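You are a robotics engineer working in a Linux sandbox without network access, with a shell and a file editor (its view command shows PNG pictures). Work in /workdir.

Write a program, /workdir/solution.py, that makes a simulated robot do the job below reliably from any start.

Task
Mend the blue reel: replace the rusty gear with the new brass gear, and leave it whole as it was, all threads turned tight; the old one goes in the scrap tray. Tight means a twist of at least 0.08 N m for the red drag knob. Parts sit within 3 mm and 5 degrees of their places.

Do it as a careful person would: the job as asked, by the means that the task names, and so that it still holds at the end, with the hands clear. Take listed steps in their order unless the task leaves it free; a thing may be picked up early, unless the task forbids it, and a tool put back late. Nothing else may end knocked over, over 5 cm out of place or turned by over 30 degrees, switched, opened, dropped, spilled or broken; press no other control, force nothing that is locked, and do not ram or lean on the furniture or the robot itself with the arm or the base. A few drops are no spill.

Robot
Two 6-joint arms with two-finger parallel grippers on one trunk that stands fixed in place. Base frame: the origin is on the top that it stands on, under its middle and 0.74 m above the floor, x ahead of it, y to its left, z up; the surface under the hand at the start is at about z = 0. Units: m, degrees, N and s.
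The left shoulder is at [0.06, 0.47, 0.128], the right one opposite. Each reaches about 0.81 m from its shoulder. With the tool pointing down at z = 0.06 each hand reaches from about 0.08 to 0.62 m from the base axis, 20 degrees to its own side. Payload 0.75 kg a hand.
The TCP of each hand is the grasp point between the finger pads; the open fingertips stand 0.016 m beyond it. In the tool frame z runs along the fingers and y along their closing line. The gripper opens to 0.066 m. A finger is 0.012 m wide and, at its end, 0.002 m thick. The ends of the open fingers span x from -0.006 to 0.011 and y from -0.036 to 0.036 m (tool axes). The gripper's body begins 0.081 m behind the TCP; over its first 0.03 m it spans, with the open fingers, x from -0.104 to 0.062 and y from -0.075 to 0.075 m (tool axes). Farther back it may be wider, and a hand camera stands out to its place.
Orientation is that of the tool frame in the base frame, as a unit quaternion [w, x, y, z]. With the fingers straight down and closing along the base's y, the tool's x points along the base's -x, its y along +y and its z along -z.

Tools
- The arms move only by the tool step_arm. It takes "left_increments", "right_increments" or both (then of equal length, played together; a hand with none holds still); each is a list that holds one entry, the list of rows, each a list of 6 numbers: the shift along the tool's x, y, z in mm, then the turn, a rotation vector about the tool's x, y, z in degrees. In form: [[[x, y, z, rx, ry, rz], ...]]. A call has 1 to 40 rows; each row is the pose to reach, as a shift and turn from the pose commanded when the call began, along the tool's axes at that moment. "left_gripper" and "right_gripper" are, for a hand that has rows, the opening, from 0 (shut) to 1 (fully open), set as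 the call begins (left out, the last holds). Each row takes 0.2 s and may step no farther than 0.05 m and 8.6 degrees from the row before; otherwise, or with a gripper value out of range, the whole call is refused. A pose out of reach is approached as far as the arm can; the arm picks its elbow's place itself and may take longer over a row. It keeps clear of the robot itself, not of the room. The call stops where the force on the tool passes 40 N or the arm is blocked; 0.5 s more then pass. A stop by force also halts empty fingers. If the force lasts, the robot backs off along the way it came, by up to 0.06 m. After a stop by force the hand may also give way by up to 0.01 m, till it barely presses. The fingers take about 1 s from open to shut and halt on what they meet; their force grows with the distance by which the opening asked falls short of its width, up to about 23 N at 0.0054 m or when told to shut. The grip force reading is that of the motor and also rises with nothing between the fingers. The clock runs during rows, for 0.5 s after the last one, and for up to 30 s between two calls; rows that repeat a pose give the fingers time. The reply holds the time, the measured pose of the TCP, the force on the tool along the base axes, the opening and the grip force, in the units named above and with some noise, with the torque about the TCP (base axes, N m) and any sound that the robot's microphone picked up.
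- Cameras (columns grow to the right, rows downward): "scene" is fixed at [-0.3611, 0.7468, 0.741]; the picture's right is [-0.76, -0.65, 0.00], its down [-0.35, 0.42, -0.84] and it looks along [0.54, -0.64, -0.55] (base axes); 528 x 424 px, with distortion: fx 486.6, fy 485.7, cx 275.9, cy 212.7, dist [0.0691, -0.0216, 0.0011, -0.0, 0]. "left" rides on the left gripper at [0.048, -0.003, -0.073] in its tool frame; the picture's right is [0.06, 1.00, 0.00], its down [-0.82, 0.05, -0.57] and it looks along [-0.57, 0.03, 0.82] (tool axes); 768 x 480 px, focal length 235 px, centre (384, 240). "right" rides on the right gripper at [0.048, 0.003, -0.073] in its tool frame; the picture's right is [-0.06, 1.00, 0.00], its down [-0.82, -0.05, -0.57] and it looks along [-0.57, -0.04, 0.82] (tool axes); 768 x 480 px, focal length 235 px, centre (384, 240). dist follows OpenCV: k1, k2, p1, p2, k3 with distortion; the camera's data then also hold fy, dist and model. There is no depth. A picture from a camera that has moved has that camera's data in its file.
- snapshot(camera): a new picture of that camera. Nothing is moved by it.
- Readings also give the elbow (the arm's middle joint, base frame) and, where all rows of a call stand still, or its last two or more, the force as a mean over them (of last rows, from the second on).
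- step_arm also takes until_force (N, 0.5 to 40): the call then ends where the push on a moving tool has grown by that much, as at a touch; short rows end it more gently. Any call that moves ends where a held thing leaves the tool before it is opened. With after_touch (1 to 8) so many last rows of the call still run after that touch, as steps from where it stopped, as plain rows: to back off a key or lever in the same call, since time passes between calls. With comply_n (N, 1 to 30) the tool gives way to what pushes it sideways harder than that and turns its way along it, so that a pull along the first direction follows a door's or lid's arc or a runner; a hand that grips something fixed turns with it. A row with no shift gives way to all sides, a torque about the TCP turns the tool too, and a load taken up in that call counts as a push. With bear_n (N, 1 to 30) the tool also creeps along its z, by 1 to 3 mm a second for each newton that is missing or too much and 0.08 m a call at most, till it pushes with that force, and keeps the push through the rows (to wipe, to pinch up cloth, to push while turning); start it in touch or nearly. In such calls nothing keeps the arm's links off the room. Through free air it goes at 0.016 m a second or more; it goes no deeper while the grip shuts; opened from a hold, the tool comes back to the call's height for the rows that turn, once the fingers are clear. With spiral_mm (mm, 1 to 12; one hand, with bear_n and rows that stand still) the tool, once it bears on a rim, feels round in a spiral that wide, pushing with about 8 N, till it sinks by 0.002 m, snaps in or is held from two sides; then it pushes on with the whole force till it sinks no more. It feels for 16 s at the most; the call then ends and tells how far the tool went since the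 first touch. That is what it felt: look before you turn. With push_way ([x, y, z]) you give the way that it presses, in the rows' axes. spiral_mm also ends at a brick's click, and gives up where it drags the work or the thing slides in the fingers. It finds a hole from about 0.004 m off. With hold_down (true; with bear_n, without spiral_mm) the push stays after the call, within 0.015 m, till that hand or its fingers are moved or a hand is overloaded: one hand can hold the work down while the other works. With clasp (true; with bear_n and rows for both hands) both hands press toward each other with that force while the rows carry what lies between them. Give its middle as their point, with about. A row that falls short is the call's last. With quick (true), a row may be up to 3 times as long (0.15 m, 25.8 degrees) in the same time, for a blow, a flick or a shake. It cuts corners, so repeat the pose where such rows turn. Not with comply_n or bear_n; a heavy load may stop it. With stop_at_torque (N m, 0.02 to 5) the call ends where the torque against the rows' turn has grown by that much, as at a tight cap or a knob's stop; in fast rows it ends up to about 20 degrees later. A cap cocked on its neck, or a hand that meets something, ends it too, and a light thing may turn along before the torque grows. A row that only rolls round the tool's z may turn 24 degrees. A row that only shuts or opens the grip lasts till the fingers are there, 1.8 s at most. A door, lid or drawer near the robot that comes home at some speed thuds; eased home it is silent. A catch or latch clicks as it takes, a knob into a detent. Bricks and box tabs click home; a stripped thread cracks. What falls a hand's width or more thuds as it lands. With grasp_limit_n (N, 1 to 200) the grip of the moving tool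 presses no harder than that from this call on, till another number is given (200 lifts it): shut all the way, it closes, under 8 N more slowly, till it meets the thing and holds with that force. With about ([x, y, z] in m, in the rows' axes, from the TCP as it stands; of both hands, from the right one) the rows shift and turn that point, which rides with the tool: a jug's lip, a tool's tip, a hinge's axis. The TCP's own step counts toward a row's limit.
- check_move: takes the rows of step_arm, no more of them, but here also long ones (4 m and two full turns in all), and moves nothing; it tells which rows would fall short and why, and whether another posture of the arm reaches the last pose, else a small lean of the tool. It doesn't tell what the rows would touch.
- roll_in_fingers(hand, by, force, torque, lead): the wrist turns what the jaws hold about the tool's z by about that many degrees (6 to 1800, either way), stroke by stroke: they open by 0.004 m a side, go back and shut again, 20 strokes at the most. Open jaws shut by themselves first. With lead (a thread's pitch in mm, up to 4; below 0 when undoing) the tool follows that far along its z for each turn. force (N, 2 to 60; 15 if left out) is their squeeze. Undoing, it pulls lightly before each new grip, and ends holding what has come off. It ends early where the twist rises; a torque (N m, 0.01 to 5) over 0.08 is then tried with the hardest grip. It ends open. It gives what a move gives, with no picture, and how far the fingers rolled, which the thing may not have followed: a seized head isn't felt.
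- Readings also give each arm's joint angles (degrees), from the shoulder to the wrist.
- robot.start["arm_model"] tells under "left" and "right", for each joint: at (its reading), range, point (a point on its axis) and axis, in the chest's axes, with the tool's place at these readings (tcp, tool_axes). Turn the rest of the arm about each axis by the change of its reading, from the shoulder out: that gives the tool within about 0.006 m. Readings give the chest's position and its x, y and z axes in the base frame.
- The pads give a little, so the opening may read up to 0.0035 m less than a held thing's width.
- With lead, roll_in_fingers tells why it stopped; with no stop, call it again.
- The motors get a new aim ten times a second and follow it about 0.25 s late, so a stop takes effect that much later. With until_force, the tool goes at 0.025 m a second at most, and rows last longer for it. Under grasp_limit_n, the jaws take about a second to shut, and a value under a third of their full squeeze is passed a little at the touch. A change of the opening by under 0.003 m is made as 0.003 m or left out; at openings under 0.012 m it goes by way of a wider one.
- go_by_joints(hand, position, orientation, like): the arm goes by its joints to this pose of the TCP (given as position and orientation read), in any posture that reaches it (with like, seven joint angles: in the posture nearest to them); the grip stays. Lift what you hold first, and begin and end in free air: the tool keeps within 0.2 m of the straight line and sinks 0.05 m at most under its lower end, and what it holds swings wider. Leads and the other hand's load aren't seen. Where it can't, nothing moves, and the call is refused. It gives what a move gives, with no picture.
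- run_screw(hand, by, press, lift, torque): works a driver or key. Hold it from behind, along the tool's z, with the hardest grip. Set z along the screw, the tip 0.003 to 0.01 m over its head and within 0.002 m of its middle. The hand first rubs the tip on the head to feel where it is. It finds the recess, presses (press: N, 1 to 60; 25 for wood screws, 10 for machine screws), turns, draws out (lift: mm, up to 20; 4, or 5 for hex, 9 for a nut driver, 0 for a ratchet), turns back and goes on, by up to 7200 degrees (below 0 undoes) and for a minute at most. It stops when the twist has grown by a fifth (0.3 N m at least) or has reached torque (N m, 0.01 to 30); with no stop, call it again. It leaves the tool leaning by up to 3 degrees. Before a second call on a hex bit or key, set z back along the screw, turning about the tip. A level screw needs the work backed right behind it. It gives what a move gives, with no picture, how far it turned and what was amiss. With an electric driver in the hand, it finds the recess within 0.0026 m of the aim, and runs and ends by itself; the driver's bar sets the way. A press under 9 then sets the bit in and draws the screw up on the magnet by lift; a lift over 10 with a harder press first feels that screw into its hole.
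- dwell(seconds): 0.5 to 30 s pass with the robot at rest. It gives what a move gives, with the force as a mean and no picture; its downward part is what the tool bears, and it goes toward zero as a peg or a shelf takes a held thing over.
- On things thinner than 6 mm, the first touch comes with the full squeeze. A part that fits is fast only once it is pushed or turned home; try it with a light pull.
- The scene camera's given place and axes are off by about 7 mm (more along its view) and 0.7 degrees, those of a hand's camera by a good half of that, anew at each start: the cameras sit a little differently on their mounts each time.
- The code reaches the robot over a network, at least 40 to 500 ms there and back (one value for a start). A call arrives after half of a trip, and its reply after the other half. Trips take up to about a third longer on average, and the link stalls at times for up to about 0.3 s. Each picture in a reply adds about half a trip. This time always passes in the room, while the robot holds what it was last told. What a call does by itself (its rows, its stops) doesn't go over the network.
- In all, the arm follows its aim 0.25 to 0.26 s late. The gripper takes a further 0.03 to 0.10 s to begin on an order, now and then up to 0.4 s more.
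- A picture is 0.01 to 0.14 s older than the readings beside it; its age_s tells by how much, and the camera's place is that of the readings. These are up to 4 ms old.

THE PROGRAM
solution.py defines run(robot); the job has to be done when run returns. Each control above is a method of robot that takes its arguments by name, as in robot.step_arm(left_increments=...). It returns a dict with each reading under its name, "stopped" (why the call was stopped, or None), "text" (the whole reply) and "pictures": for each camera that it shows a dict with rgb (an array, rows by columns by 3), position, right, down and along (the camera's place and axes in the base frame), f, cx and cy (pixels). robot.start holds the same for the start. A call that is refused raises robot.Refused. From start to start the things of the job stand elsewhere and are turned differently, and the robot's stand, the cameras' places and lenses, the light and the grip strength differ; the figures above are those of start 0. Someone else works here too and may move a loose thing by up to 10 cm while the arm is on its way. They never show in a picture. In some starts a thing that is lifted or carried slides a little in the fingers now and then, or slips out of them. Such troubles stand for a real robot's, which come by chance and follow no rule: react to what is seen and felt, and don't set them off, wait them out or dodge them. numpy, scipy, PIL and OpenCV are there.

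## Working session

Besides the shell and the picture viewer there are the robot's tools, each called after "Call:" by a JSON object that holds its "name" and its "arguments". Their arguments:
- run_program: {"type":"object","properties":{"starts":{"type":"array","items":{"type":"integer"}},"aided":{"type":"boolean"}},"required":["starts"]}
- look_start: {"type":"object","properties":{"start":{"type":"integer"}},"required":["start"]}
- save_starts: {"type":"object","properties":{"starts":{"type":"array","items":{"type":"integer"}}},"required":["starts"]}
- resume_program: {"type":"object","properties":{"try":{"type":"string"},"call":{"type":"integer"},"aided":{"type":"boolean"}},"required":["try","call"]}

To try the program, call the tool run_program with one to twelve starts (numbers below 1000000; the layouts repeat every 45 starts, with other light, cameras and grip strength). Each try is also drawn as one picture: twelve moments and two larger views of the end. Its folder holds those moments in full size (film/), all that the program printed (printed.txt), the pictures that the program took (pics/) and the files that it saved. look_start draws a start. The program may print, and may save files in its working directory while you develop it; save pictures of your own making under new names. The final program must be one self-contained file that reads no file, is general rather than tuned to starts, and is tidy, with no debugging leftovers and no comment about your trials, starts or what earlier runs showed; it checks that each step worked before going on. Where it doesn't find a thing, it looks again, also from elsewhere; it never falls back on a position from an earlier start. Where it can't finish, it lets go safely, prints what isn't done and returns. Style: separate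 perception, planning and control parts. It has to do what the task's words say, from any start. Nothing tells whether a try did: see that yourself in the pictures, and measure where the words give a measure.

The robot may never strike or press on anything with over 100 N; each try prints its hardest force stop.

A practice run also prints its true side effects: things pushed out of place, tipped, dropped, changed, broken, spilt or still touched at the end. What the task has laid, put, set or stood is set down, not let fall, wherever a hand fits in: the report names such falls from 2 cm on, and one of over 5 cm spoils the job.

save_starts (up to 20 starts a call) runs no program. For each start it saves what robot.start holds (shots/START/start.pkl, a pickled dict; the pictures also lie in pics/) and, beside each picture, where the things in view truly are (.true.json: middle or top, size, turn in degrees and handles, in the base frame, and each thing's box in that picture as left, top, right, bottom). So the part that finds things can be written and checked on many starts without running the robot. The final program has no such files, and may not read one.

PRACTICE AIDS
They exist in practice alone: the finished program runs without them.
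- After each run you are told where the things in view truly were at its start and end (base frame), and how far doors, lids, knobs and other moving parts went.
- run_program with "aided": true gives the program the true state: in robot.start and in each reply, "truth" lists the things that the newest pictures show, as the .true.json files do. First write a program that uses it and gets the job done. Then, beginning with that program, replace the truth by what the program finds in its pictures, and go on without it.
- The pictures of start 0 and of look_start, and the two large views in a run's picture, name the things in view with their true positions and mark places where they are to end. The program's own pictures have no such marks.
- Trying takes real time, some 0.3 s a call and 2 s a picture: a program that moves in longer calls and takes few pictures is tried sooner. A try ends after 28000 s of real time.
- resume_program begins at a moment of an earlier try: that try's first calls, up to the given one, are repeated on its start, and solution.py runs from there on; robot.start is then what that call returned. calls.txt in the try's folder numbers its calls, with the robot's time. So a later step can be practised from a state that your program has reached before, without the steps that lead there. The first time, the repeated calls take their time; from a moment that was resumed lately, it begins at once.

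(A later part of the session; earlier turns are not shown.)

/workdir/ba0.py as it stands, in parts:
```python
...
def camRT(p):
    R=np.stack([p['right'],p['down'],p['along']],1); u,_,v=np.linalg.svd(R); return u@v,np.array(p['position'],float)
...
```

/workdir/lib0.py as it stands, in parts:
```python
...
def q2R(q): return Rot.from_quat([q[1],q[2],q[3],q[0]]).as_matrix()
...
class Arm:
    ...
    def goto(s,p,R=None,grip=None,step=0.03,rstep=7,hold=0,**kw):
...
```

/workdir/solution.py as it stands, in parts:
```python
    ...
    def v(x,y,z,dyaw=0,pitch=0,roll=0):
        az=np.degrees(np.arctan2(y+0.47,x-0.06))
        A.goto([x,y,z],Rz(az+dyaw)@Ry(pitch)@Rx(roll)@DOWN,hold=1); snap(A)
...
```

```bash
cd /workdir; cat > ba1.py <<'E'
from ba0 import *
from scipy.optimize import least_squares
import sys
IDX=[0,1,3,4,5,6]
class Kin:
    def __init__(s,start,side):
        m=start['arm_model'][side]; s.at=np.array(m['at'])[IDX]; s.pt=np.array(m['point'])[IDX]+start['chest position']; a=np.array(m['axis'])[IDX]; s.ax=a/np.linalg.norm(a,axis=1,keepdims=True)
        s.T0=np.eye(4); s.T0[:3,3]=np.array(m['tcp'])+start['chest position']; u,_,v=np.linalg.svd(np.array(m['tool_axes']).T); s.T0[:3,:3]=u@v
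    def fk(s,q):
        T=np.eye(4); P=[];A=[]
        for j in range(6):
            P.append(T[:3,:3]@s.pt[j]+T[:3,3]); A.append(T[:3,:3]@s.ax[j])
            E=np.eye(4); E[:3,:3]=cv2.Rodrigues(s.ax[j]*np.radians(q[j]-s.at[j]))[0]; E[:3,3]=s.pt[j]-E[:3,:3]@s.pt[j]; T=T@E
        return T@s.T0,np.array(P),np.array(A)
def T4(R,t):
    T=np.eye(4); T[:3,:3]=R; T[:3,3]=t; return T
def vec(T): return np.r_[T[:3,3]*1000,Rot.from_matrix(T[:3,:3]).as_rotvec(degrees=True)]
def unvec(v): return T4(Rot.from_rotvec(v[3:],degrees=True).as_matrix(),np.array(v[:3])/1000)
inv=np.linalg.inv
if __name__=='__main__':
    d=pickle.load(open(sys.argv[1]+'/log.pkl','rb')); L=d['log']; K=Kin(d['start'],'right')
    Rs,ts,X,obs,e=pickle.load(open(sys.argv[1]+'/ba.pkl','rb'))
    Q=[np.array(l['read']['right_joint angles'])[IDX] for l in L]
    for l,q in list(zip(L,Q))[::3]:
        T=K.fk(q)[0]; Tr=T4(q2R(l['read']['right_orientation']),l['read']['right_position']); C=T4(*camRT(l['pic']))
        print(vec(inv(T)@Tr).round(2),vec(inv(Tr)@C).round(2))
    C=[T4(*camRT(l['pic'])) for l in L]
    good=np.bincount(obs[e<1,0].astype(int))>60; good[13]=False
    def lev(q):
        T,P,A=K.fk(q); pts=np.array([(P[1]+P[2])/2,P[3],P[4],(P[4]+T[:3,3])/2]); ms=np.array([0.8,0.7,0.3,0.8]); first=[0,0,1,2,3,3]
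        return np.array([sum(ms[k]*9.81*A[j]@np.cross(pts[k]-P[j],[0,0,-1]) for k in range(first[j],4)) for j in range(6)])
    tau=[lev(q) for q in Q]
    def res(x,sag):
        out=[]
        for i in np.nonzero(good)[0]:
            dq=np.r_[0,x[:4],0]+(np.r_[0,x[17:21],0]*tau[i] if sag else 0)
            T=K.fk(Q[i]+dq)[0]@inv(K.fk(Q[i])[0])@C[i]@unvec(x[4:10])
            B=unvec(x[10:16])@T4(Rs[i],(ts[i]-ts.mean(0))*(1+x[16])+ts.mean(0))
            out.append(vec(inv(T)@B)*[1,1,1,4,4,4])
        return np.r_[np.ravel(out),x[17:21]*0.01]
    for sag in (0,1):
        r=least_squares(res,np.zeros(21),args=(sag,),loss='soft_l1',f_scale=0.3); x=r.x
        print('off',x[:4],'mount',x[4:10],'gauge',x[10:17],'sag',x[17:],'rms',np.sqrt((r.fun[:-4].reshape(-1,6)**2).mean(0)))
    print(np.sqrt(np.diag(inv(r.jac.T@r.jac)))*0.2)
    print(np.c_[np.nonzero(good)[0],r.fun[:-4].reshape(-1,6).round(2)])
E
python3 ba1.py runs/006_start0; python3 ba1.py runs/006_start6 | grep -A1 off
```

```text
[ 0.09  0.4  -0.05  0.04 -0.06  0.04] [ 47.34   2.48 -73.64 -26.96 -28.38  90.07]
[ 0.1   0.26 -0.26  0.    0.06 -0.04] [ 47.38   2.68 -73.64 -26.95 -28.55  90.14]
[ 0.08  0.01  0.26 -0.02 -0.01 -0.06] [ 47.43   2.77 -73.97 -26.86 -28.51  90.17]
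[ 0.1  -0.07  0.03  0.03 -0.05  0.01] [ 47.47   2.52 -73.9  -26.9  -28.44  90.12]
[ 0.24  0.28  0.13  0.03  0.   -0.11] [ 47.17   2.85 -74.1  -26.94 -28.48  90.17]
[-0.05  0.07  0.11  0.04  0.02  0.05] [ 47.55   2.77 -73.55 -26.89 -28.43  90.03]
[-0.19  0.27  0.44 -0.03  0.   -0.09] [ 47.49   2.84 -73.64 -26.8  -28.5   90.21]
[-0.47 -0.14 -0.17  0.01 -0.03  0.02] [ 47.36   2.62 -73.73 -26.94 -28.52  90.09]
[-0.04  0.24  0.23 -0.08  0.01  0.02] [ 47.21   2.91 -73.69 -26.84 -28.53  90.05]
[-0.16  0.05  0.39  0.01  0.09  0.03] [ 47.37   2.86 -73.55 -26.94 -28.48  90.08]
[-0.26  0.04  0.35 -0.    0.06 -0.01] [ 47.72   2.53 -73.66 -26.95 -28.48  90.13]
[ 0.18  0.06  0.32  0.08 -0.04  0.04] [ 47.33   3.08 -74.12 -26.91 -28.34  90.15]
off [-0.0044  0.2679  0.4936 -0.7706] mount [-2.8526  3.094   2.1785 -0.3037  0.5276 -0.6741] gauge [0.494  4.6563 0.418  0.7306 0.1769 0.7306 0.0156] sag [0. 0. 0. 0.] rms [0.1367 0.1674 0.1541 0.1057 0.0999 0.0827]
off [ 0.0394 -0.0235  0.493  -0.7933] mount [-2.8716  3.1942  2.0498 -0.2959  0.537  -0.681 ] gauge [0.5289 4.8033 0.6066 0.7485 0.1747 0.742  0.0154] sag [-0.0053  0.0614 -0.0896 -0.1617] rms [0.1356 0.1649 0.1543 0.1054 0.0948 0.079 ]
[0.094  0.3904 0.0518 0.0901 0.1928 0.3173 0.4141 0.0497 0.0386 0.037  0.3486 0.3186 0.8846 0.0685 0.0486 0.0329 0.0006 0.0057 0.0856 0.2597 0.1675]
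[[ 0.    0.05 -0.04 -0.14 -0.09  0.09  0.03]
 [ 1.   -0.13 -0.22 -0.04 -0.12  0.08  0.06]
 [ 2.   -0.15 -0.04 -0.09  0.09  0.03  0.01]
 [ 3.    0.15 -0.06  0.01  0.05  0.12  0.  ]
 [ 4.    0.12  0.04  0.14  0.04 -0.02  0.08]
 [ 5.    0.06  0.02 -0.13 -0.03  0.08 -0.02]
 [ 6.   -0.08  0.04  0.26  0.1   0.02 -0.01]
 [ 7.   -0.18 -0.08 -0.   -0.01  0.1   0.05]
 [ 8.   -0.09  0.02 -0.13 -0.05  0.09  0.1 ]
 [ 9.   -0.02  0.18  0.02  0.02  0.05  0.01]
 [10.    0.01 -0.11  0.15  0.12 -0.14 -0.04]
 [11.    0.14 -0.16  0.06 -0.01 -0.12 -0.1 ]
 [12.   -0.05 -0.33 -0.07 -0.19 -0.    0.06]
 [14.    0.04 -0.02  0.15  0.07  0.16  0.04]
 [15.   -0.23  0.18  0.   -0.07  0.06  0.1 ]
 [16.    0.37 -0.02 -0.18 -0.14 -0.11 -0.09]
 [17.   -0.06  0.12 -0.04  0.02 -0.02 -0.1 ]
 [18.    0.04  0.14 -0.22  0.12 -0.15 -0.06]
 [19.   -0.2   0.02  0.02  0.05 -0.08  0.11]
 [20.    0.15  0.23 -0.2  -0.01  0.02  0.12]
 [21.    0.09  0.05 -0.11  0.11 -0.01  0.04]
 [22.   -0.06 -0.11  0.12  0.02  0.09 -0.09]
 [26.   -0.1   0.11 -0.14 -0.01 -0.03  0.12]
 [27.    0.07 -0.17 -0.19 -0.05 -0.08 -0.08]
 [29.   -0.05 -0.11  0.41 -0.04  0.1  -0.08]
 [31.    0.27 -0.07  0.3  -0.32 -0.2  -0.03]
 [33.    0.07  0.52  0.01  0.21 -0.11  0.03]
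 [34.   -0.04  0.23  0.08  0.1  -0.13 -0.17]
 [35.   -0.08 -0.14  0.13 -0.06  0.06 -0.12]]
off [ 0.6593 -0.5036  0.7868 -0.0298] mount [-1.7762  2.6584  3.7705  0.1523 -0.9902  1.0149] gauge [ 3.0385  8.4418 -2.1819 -0.1777  0.5439 -1.093   0.0054] sag [0. 0. 0. 0.] rms [0.2239 0.2046 0.1156 0.0931 0.1332 0.1166]
off [ 0.6399 -0.3651  0.7884 -0.0161] mount [-1.7746  2.6085  3.8353  0.149  -0.9948  1.0172] gauge [ 3.0162  8.3653 -2.27   -0.1878  0.5465 -1.0977  0.0055] sag [ 0.0026 -0.03    0.0889  0.0619] rms [0.2213 0.2041 0.1157 0.095  0.1332 0.1153]
[0.0833 0.2218 0.0419 0.072  0.1899 0.3159 0.4185 0.0451 0.0342 0.0346 0.3024 0.2958 0.772  0.0617 0.0388 0.0317 0.0005 0.0051 0.0489 0.2599 0.1484]
```

```bash
cd /workdir; cat > tmp/fric.py <<'E'
import sys; sys.path.insert(0,'/workdir')
from ba1 import *
def ik(K,T,q):
    q=np.array(q,float)
    for _ in range(20):
        F,P,A=K.fk(q); J=np.r_[np.cross(A,F[:3,3]-P).T,A.T]
        e=np.r_[T[:3,3]-F[:3,3],Rot.from_matrix(T[:3,:3]@F[:3,:3].T).as_rotvec()]
        q+=np.degrees(np.linalg.solve(J,e))
    return q
for run in sys.argv[1:]:
    d=pickle.load(open(run+'/log.pkl','rb')); L=d['log']; K=Kin(d['start'],'right'); q0=K.at
    for l in L:
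        q=np.array(l['read']['right_joint angles'])[IDX]; qc=ik(K,T4(l['cmd'][1],l['cmd'][0]),q)
        print(' '.join(f'{a:6.1f}/{b:5.2f}' for a,b in zip(q-q0,q-qc)),'|',l['read']['right_force'],l['read']['right_ft_torque'], round(q[1])); q0=q
E
python3 tmp/fric.py runs/006_start6
```

```text
  22.2/ 0.13   -2.0/ 0.72    7.2/-0.34   -0.2/-0.20   -5.1/ 0.27  -36.6/ 0.63 | [6.6, 10.1, 8.9] [-0.24, 0.25, 0.01] -7
   9.8/ 0.01   14.9/-0.68  -18.3/ 1.00   -0.2/-0.40    2.7/-0.37   -0.2/ 0.43 | [-5.0, -15.4, -11.6] [0.3, -0.18, -0.03] 8
   8.2/ 0.23    6.9/-0.27   -3.9/ 0.37   -0.2/-0.60   -2.4/ 0.45   -0.1/ 0.34 | [-3.2, -17.4, -8.4] [-0.26, 0.12, -0.03] 15
   0.0/ 0.23    0.0/ 0.49    7.7/-0.70    0.0/-0.60   -7.9/ 0.56    0.0/ 0.34 | [1.8, 8.7, 6.9] [-0.36, 0.16, -0.02] 15
   0.0/ 0.23    0.0/ 0.27   -3.0/ 0.44    0.0/-0.60    3.4/ 0.04    0.0/ 0.34 | [-2.7, -13.7, -8.6] [0.32, 0.02, -0.04] 15
   0.0/ 0.23    0.0/ 0.49    3.1/-0.60    0.0/-0.60   -3.4/ 0.56    0.0/ 0.34 | [1.5, 10.3, 7.1] [-0.32, 0.16, -0.02] 15
  -1.1/ 0.42    0.0/ 0.01    0.0/ 0.10    0.0/-0.60   -0.2/ 0.14   -0.1/ 0.24 | [-1.6, 0.8, 1.4] [-0.29, 0.06, -0.03] 15
   0.9/ 0.03    0.0/ 0.49    0.1/-0.50    0.1/-0.50    0.0/ 0.36    0.0/ 0.24 | [2.0, 3.0, 2.6] [0.4, 0.0, 0.04] 15
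   0.3/ 0.04    1.5/-0.07   -2.3/ 0.20    0.0/-0.50    0.9/ 0.32    0.2/ 0.44 | [-1.8, -11.9, -4.0] [-0.09, 0.06, -0.05] 16
   0.0/ 0.33   -0.1/ 1.89    2.2/-0.60    0.0/-0.50   -0.8/ 0.46   -0.1/ 0.34 | [3.4, 20.1, 6.1] [-0.32, 0.08, -0.04] 16
   0.0/ 0.32   -0.1/ 1.79    0.1/-0.49    0.0/-0.49   -0.1/ 0.36  -19.7/ 0.63 | [3.1, 12.7, 0.9] [0.16, 0.06, -0.01] 16
  -0.1/ 0.23   -0.3/ 1.50    0.2/-0.31    0.0/-0.52   -0.2/ 0.16   39.5/ 0.14 | [1.4, 5.7, -1.4] [0.28, -0.13, 0.04] 16
   0.0/ 0.24    0.0/ 1.51    0.0/-0.33    0.0/-0.54    0.0/ 0.18   29.8/-0.05 | [1.8, 6.2, -1.6] [0.33, -0.13, 0.04] 16
   0.0/ 0.24    0.0/ 1.53    0.1/-0.25    0.0/-0.55    0.0/ 0.21   30.1/ 0.05 | [4.2, 12.9, 2.6] [-0.13, 0.03, 0.04] 16
   0.0/ 0.23   -0.1/ 1.39    0.1/-0.10    0.0/-0.50   -0.2/-0.04  -79.4/ 0.64 | [3.0, 14.3, 3.1] [-0.16, 0.04, -0.03] 16
   0.0/ 0.23    5.9/-0.31  -10.3/ 0.39   -0.1/-0.60   13.1/-0.13   -0.4/ 0.24 | [-4.5, -20.3, -9.4] [0.35, 0.04, -0.03] 21
  -0.1/ 0.13  -15.9/ 1.59   24.9/-0.58    0.1/-0.50  -32.4/ 0.54    0.0/ 0.24 | [3.5, 17.1, 5.2] [-0.36, 0.0, 0.03] 6
  -4.4/ 0.33    8.4/-0.49  -13.8/ 0.53    9.8/-0.67   19.5/-0.17   -4.4/ 0.27 | [-5.5, -15.8, -8.7] [0.29, -0.23, -0.07] 14
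   8.8/-0.07    0.3/-0.19   -0.4/ 0.13  -19.4/-0.13    0.2/ 0.02    8.5/-0.10 | [-1.1, -13.4, -5.5] [0.34, 0.03, 0.08] 14
 -11.1/ 0.43   -2.1/ 1.30    2.5/ 0.05    9.3/-0.80    0.0/-0.20   -3.7/ 0.64 | [6.6, 19.2, 6.2] [-0.22, -0.02, -0.06] 12
  10.2/ 0.09   -7.8/ 1.31   10.2/-0.03    0.1/-0.70   -2.3/-0.03   -0.3/ 0.34 | [3.7, 16.7, 4.9] [-0.35, 0.07, 0.03] 4
  -7.1/ 0.37   23.5/ 0.02  -32.3/-0.11    0.1/-0.60    7.8/ 0.35   -0.2/ 0.14 | [-6.9, -22.0, -9.9] [0.31, -0.09, 0.0] 28
  -5.5/ 0.29    3.7/ 0.10    3.4/-0.24    0.3/-0.30   -7.0/ 0.50    0.0/ 0.14 | [-8.6, -20.6, -5.2] [0.3, -0.06, 0.02] 32
  -3.5/ 0.24   -6.9/ 1.67   19.6/-0.28   -0.1/-0.39  -11.5/ 0.17   -9.9/ 0.23 | [7.2, 19.2, -0.2] [-0.26, 0.02, -0.05] 25
  -4.5/ 0.21  -14.6/ 1.29   25.2/-0.21   -0.1/-0.49  -10.9/ 0.17    0.0/ 0.23 | [6.6, 13.9, 0.4] [-0.28, 0.16, 0.0] 10
  -3.7/ 0.26   -6.2/ 0.99   16.3/-0.46    0.2/-0.28  -10.5/ 0.33   -9.8/ 0.41 | [7.6, 12.0, -0.9] [-0.27, 0.18, -0.06] 4
  -0.3/-0.03   -7.2/ 1.05   -9.3/ 0.49    0.1/-0.22   16.9/-0.28   39.6/ 0.04 | [0.6, -1.6, -8.5] [0.23, -0.24, 0.08] -3
  16.9/-0.32   -8.1/ 0.87    7.6/-0.25   -0.2/-0.40   -0.2/-0.07  -19.8/ 0.23 | [3.7, 12.4, 2.6] [-0.08, -0.06, 0.02] -12
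   0.1/-0.22    4.1/-0.66    8.8/-0.25    0.1/-0.30  -14.1/ 0.26   -0.1/ 0.13 | [0.6, 1.3, 7.1] [-0.33, 0.03, -0.02] -7
  -2.6/ 0.65  -15.2/ 0.79   -8.2/ 0.40   -0.1/-0.40   25.2/-0.03    0.4/ 0.52 | [-1.3, 1.6, -9.4] [0.37, -0.01, 0.01] -23
  21.5/ 0.06    7.7/-0.37    1.6/-0.12   -0.1/-0.50  -10.7/ 0.24    0.0/ 0.53 | [0.9, -2.8, 2.6] [-0.34, 0.03, 0.0] -15
 -41.5/ 0.14   -8.9/ 0.61    8.2/-0.30    0.1/-0.40    1.0/-0.26   -0.4/ 0.12 | [6.2, 8.7, 1.3] [0.04, -0.17, -0.01] -24
 -13.4/ 0.37    0.5/-0.62   13.1/-0.35    0.4/ 0.02  -14.6/ 0.02  -29.7/ 0.38 | [0.3, 1.8, 7.7] [-0.21, 0.28, -0.07] -23
  13.2/-0.04   -3.7/-0.90  -30.1/ 0.69    0.0/-0.02   34.3/-0.23   59.6/ 0.03 | [-4.6, -7.2, -9.8] [0.29, -0.12, 0.04] -27
  12.1/-0.02    3.3/-0.53    4.7/-0.40   -0.4/-0.39  -28.0/ 0.48  -29.6/ 0.42 | [0.4, -0.2, 6.9] [-0.34, 0.08, -0.04] -24
  10.2/ 0.13   12.5/-0.56   -7.9/ 0.85   -0.2/-0.60    5.6/-0.53    0.0/ 0.43 | [-2.7, -12.0, -7.0] [0.33, -0.07, -0.03] -11
```

```bash
cd /workdir; cat > solution.py <<'E'
import sys; sys.path.insert(0,'/workdir')
from ba1 import *
def ik(K,T,q):
    q=np.array(q,float)
    for _ in range(20):
        F,P,A=K.fk(q); J=np.r_[np.cross(A,F[:3,3]-P).T,A.T]
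        e=np.r_[T[:3,3]-F[:3,3],Rot.from_matrix(T[:3,:3]@F[:3,:3].T).as_rotvec()]
        q+=np.degrees(np.linalg.solve(J,e))
    return q
def run(robot):
    A=Arm(robot,'right'); A.R=DOWN.copy(); K=Kin(robot.start,'right')
    A.goto([.22,-.2,.28],Rz(60)@DOWN); A.goto([.155,-.05,.25],Rz(77)@DOWN); A.goto([.155,-.05,.22],Rz(77)@DOWN)
    T=T4(A.R,A.p); q0=ik(K,T,np.array(A.last['right_joint angles'])[IDX]); rec=[]
    def send(qs):
        nonlocal T
        rows=[[float(v) for v in vec(inv(T)@K.fk(q)[0])] for q in qs]
        r=robot.step_arm(right_increments=[rows]); T=K.fk(qs[-1])[0]
        rec.append((np.array(qs),{k:v for k,v in r.items() if k.startswith('right') or k in('clock','stopped')}))
    H=np.array([.6,2,1.2,.8,.8,.8])
    for j in range(6):
        for a in list(np.arange(0,1.01,.125))+list(np.arange(1,-1.01,-.125))+list(np.arange(-1,0.01,.125)):
            q=q0.copy(); q[j]+=a*H[j]; send([q,q])
    for k in range(6): send([q0]*10)
    pickle.dump((robot.start,rec),open('fr.pkl','wb'))
    print(' '*2000)
E
```

```text
(no output)
```

Call:
{"name": "run_program", "arguments": {"starts": [0]}}

```text
start 0: the program ran to its end; ended at 265 s after 219 calls; force stops 0; side effects: none; picture: runs/007_start0/film.png
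truly, at the start (base frame, m): brass gear middle [0.072, 0.263, 0.01], turned 79.0 degrees; gold spool middle [0.155, -0.05, 0.133], turned -90.0 degrees; red drag knob middle [0.155, -0.05, 0.169], turned -90.0 degrees; surf scrap top [0.137, -0.219, 0.004], turned -108.0 degrees; leaflet middle [0.417, -0.247, 0.133], turned -88.0 degrees; blue reel middle [0.169, -0.029, 0.091], turned -90.0 degrees; scrap tray middle [0.137, -0.219, 0.011], turned -108.0 degrees; reel cradle middle [0.155, -0.05, 0.02], turned -90.0 degrees
truly, at the end (base frame, m): brass gear middle [0.072, 0.263, 0.01], turned 79.0 degrees; gold spool middle [0.155, -0.05, 0.133], turned -90.0 degrees; red drag knob middle [0.155, -0.05, 0.169], turned -90.0 degrees; surf scrap top [0.137, -0.219, 0.004], turned -108.0 degrees; blue reel middle [0.169, -0.029, 0.091], turned -90.0 degrees; reel cradle middle [0.155, -0.05, 0.02], turned -90.0 degrees; scrap tray middle [0.137, -0.219, 0.011], turned -108.0 degrees; service mat middle [0.126, 0.213, 0.002], turned -88.0 degrees; leaflet middle [0.417, -0.247, 0.133], turned -88.0 degrees
right cmd [ 0.22 -0.2   0.28] err [ 2.3  1.3 -4.6] rerr [-1.3247  0.6905 -0.6665] F [8.9, 12.1, 7.6] gap 0.066 J [59.2, -6.6, 0.0, 88.5, -0.1, 99.7, -0.3] None []
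right cmd [ 0.155 -0.05   0.25 ] err [ 0.  -4.1  1.9] rerr [-0.0367 -0.3222 -0.325 ] F [-3.1, -16.8, -8.4] gap 0.066 J [77.2, 14.0, 0.0, 67.0, -0.3, 99.0, 0.5] None []
right cmd [ 0.155 -0.05   0.22 ] err [ 0.1 -0.9  0.9] rerr [-0.4301 -0.1957 -0.0741] F [1.6, 5.9, 6.3] gap 0.066 J [77.4, 14.3, 0.0, 72.5, -0.3, 93.6, 0.4] None []
```

```bash
ls /workdir/runs
```

```text
002_start1
005_start0
006_start0
006_start6
007_start0
```

```bash
cd /workdir; stat -c '%y %n' runs/00[67]*/solution.py runs/00[67]*/film.png runs/006*/pics/00[0-9]_right.png; cat > tmp/fr2.py <<'E'
import sys; sys.path.insert(0,'/workdir')
from ba1 import *
st,rec=pickle.load(open('runs/007_start0/fr.pkl','rb')); K=Kin(st,'right')
def fuse(r):
    q0=np.array(r['right_joint angles'])[IDX]; F,P,A=K.fk(q0); J=np.r_[np.cross(A,F[:3,3]-P).T*1000*np.pi/180,A.T]
    e=np.r_[(r['right_position']-F[:3,3])*1000,Rot.from_matrix(q2R(r['right_orientation'])@F[:3,:3].T).as_rotvec(degrees=True)]
    w=np.array([1/.12]*3+[1/.06]*3); d=np.linalg.lstsq(np.r_[J*w[:,None],np.eye(6)/.04],np.r_[e*w,np.zeros(6)],rcond=None)[0]
    return q0+d,J
W=np.full((900,1500,3),255,np.uint8)
q0=rec[-1][0][-1]
for j in range(6):
    pts=[];tq=[]
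    for qs,r in rec[j*35:(j+1)*35]:
        q,J=fuse(r); pts.append((qs[-1][j]-q0[j],q[j]-q0[j])); tq.append((J[:3].T@r['right_force']/1000*180/np.pi+J[3:].T@r['right_ft_torque'])[j])
    pts=np.array(pts); s=200/abs(pts[:,0]).max(); o=np.array([250+500*(j%3),225+450*(j//3)])
    cv2.line(W,tuple(o-[200,-200]),tuple(o+[200,-200]),(200,200,200)); cv2.line(W,tuple(o-[200,0]),tuple(o+[200,0]),(200,200,200))
    P=(o+pts*[s,-s]).astype(np.int32); cv2.polylines(W,[P],False,(255,0,0))
    for p in P: cv2.circle(W,tuple(int(a) for a in p),3,(0,0,255),-1)
    cv2.putText(W,f'J{j} range {abs(pts[:,0]).max():.2f}',tuple(o-[200,190]),0,.6,(0,0,0))
    print(j,'e',(pts[:,1]-pts[:,0]).round(2)); print('  tau',np.round(tq,2))
for qs,r in rec[-6:]: print((fuse(r)[0]-q0).round(2),r['right_position'],r['right_force'],r['clock'])
cv2.imwrite('tmp/a.png',W)
E
python3 tmp/fr2.py
```

```text
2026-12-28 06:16:51.917858258 +0000 runs/006_start0/solution.py
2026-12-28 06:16:51.609695168 +0000 runs/006_start6/solution.py
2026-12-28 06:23:28.213809061 +0000 runs/007_start0/solution.py
1970-01-01 00:00:00.000000000 +0000 runs/006_start0/film.png
1970-01-01 00:00:00.000000000 +0000 runs/006_start6/film.png
1970-01-01 00:00:00.000000000 +0000 runs/007_start0/film.png
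1970-01-01 00:00:00.000000000 +0000 runs/006_start0/pics/000_right.png
1970-01-01 00:00:00.000000000 +0000 runs/006_start0/pics/002_right.png
1970-01-01 00:00:00.000000000 +0000 runs/006_start0/pics/005_right.png
1970-01-01 00:00:00.000000000 +0000 runs/006_start0/pics/007_right.png
1970-01-01 00:00:00.000000000 +0000 runs/006_start0/pics/009_right.png
1970-01-01 00:00:00.000000000 +0000 runs/006_start6/pics/000_right.png
1970-01-01 00:00:00.000000000 +0000 runs/006_start6/pics/002_right.png
1970-01-01 00:00:00.000000000 +0000 runs/006_start6/pics/004_right.png
1970-01-01 00:00:00.000000000 +0000 runs/006_start6/pics/007_right.png
1970-01-01 00:00:00.000000000 +0000 runs/006_start6/pics/009_right.png
0 e [ 0.14  0.06 -0.01 -0.04 -0.11  0.08  0.21  0.13  0.07  0.08  0.16  0.24  0.34  0.39  0.46  0.48  0.49  0.32  0.35  0.41  0.38  0.44  0.33  0.29  0.35  0.34  0.33  0.21  0.12  0.05 -0.02 -0.04  0.19
  0.11  0.14]
  tau [-0.19 -0.04 -0.05 -0.33 -0.07 -0.14 -0.42 -0.13 -0.49  0.18  0.16 -0.14  0.22  0.31  0.02  0.4  -0.07  0.07  0.55  0.07  0.15  0.12  0.11  0.22  0.38  0.65  0.54  0.57 -0.15 -0.32 -0.24 -0.18 -0.37
 -0.14 -0.26]
1 e [ 0.31  0.07 -0.18 -0.4  -0.48 -0.4  -0.59 -0.45 -0.68 -0.64 -0.34 -0.08  0.18  0.42  0.69  0.93  1.17  1.37  1.57  1.8   2.07  1.92  2.11  2.03  2.24  2.    1.95  1.65  1.38  1.1   0.83  0.58  0.32
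  0.09 -0.15]
  tau [ 0.02  1.12 -1.07  0.15 -1.18  0.01 -1.82 -0.42 -2.01 -1.69  0.24  1.07 -0.73  1.55  0.4   0.89  0.45  1.12  0.79  3.01  1.08  0.4   2.37  1.51  2.    1.13  1.59 -0.56  1.77  0.26 -0.34  0.73  0.17
  0.51 -1.37]
2 e [-0.08 -0.16 -0.31 -0.01 -0.15 -0.22 -0.36 -0.26 -0.05 -0.05  0.09 -0.09 -0.12  0.02  0.17  0.22  0.2   0.33  0.2   0.    0.08  0.23  0.17 -0.14 -0.02  0.06  0.01 -0.2  -0.35 -0.51 -0.38 -0.51 -0.28
 -0.34 -0.46]
  tau [-1.43 -2.59 -1.91  0.4  -1.77  1.13 -0.83 -2.2  -2.39 -0.31  3.03  4.95  4.73 -0.12  2.68  4.13  4.04  1.95  4.34  4.65  0.51  2.95  4.68  5.2   3.69  3.57  3.39  1.24  4.26 -0.13 -2.67 -2.01 -2.81
 -0.24 -2.58]
3 e [-0.42 -0.49 -0.58 -0.68 -0.5  -0.54 -0.6  -0.4  -0.51 -0.51 -0.41 -0.31 -0.22 -0.12 -0.02  0.08  0.12 -0.18 -0.08  0.02  0.12  0.09  0.16 -0.11 -0.01  0.09  0.09 -0.01 -0.13 -0.29 -0.39 -0.48 -0.6
 -0.32 -0.42]
  tau [ 0.11  0.01 -0.29 -0.03  0.   -0.15 -0.21 -0.06 -0.06 -0.   -0.21 -0.06  0.17  0.02  0.05  0.41  0.29  0.12  0.21  0.09  0.24  0.37  0.22  0.14 -0.    0.08  0.02 -0.03 -0.14 -0.15  0.08  0.02  0.06
 -0.09  0.03]
4 e [0.49 0.39 0.32 0.23 0.1  0.29 0.2  0.09 0.27 0.31 0.41 0.52 0.61 0.71 0.8  0.86 0.95 0.57 0.67 0.77 0.86 0.96 0.59 0.69 0.77 0.84 0.84 0.7  0.6  0.5  0.4  0.27 0.17 0.58 0.48]
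  tau [ 0.75  0.45  0.66 -1.25 -1.12  0.21  0.44 -0.1   0.45  0.23  0.49  1.09  0.06  0.3   1.46  1.51  1.34 -1.03  0.24  0.28  1.5   1.37 -1.29 -0.89 -0.66 -0.62 -0.53 -0.37 -0.28 -0.31 -0.49 -0.34 -1.7
  0.77 -0.53]
5 e [ 0.28  0.21  0.11 -0.   -0.1   0.08 -0.02 -0.12 -0.22 -0.22 -0.12 -0.02  0.08  0.18  0.3   0.4   0.5   0.19  0.29  0.39  0.48  0.19  0.29  0.39  0.48  0.37  0.37  0.27  0.17  0.07 -0.03 -0.13 -0.02
 -0.12 -0.22]
  tau [ 0.01  0.03 -0.01  0.02  0.04  0.   -0.02 -0.03 -0.01 -0.06 -0.05 -0.03 -0.02 -0.02 -0.03  0.    0.02  0.05  0.04  0.05  0.07  0.04  0.07  0.01  0.03  0.02  0.09  0.05  0.01  0.02  0.04  0.07 -0.07
 -0.07 -0.03]
[ 0.19  0.44 -0.09 -0.39  0.38 -0.23] [0.1548, -0.0502, 0.2172] [0.4, 1.7, 1.0] 250.8
[ 0.16  0.44 -0.08 -0.3   0.36 -0.24] [0.1548, -0.0502, 0.2171] [0.9, 1.1, 0.2] 253.6
[ 0.16  0.44 -0.08 -0.3   0.36 -0.24] [0.1548, -0.0502, 0.2171] [-0.5, 0.8, -0.3] 256.4
[ 0.15  0.44 -0.08 -0.3   0.36 -0.21] [0.1548, -0.0502, 0.2171] [-0.4, 1.3, 0.8] 259.1
[ 0.15  0.41 -0.04 -0.3   0.34 -0.21] [0.1548, -0.0502, 0.2172] [0.7, 1.1, -0.5] 261.9
[ 0.15  0.39 -0.01 -0.3   0.28 -0.21] [0.1548, -0.0502, 0.2172] [-0.9, -0.4, 0.2] 264.6
```

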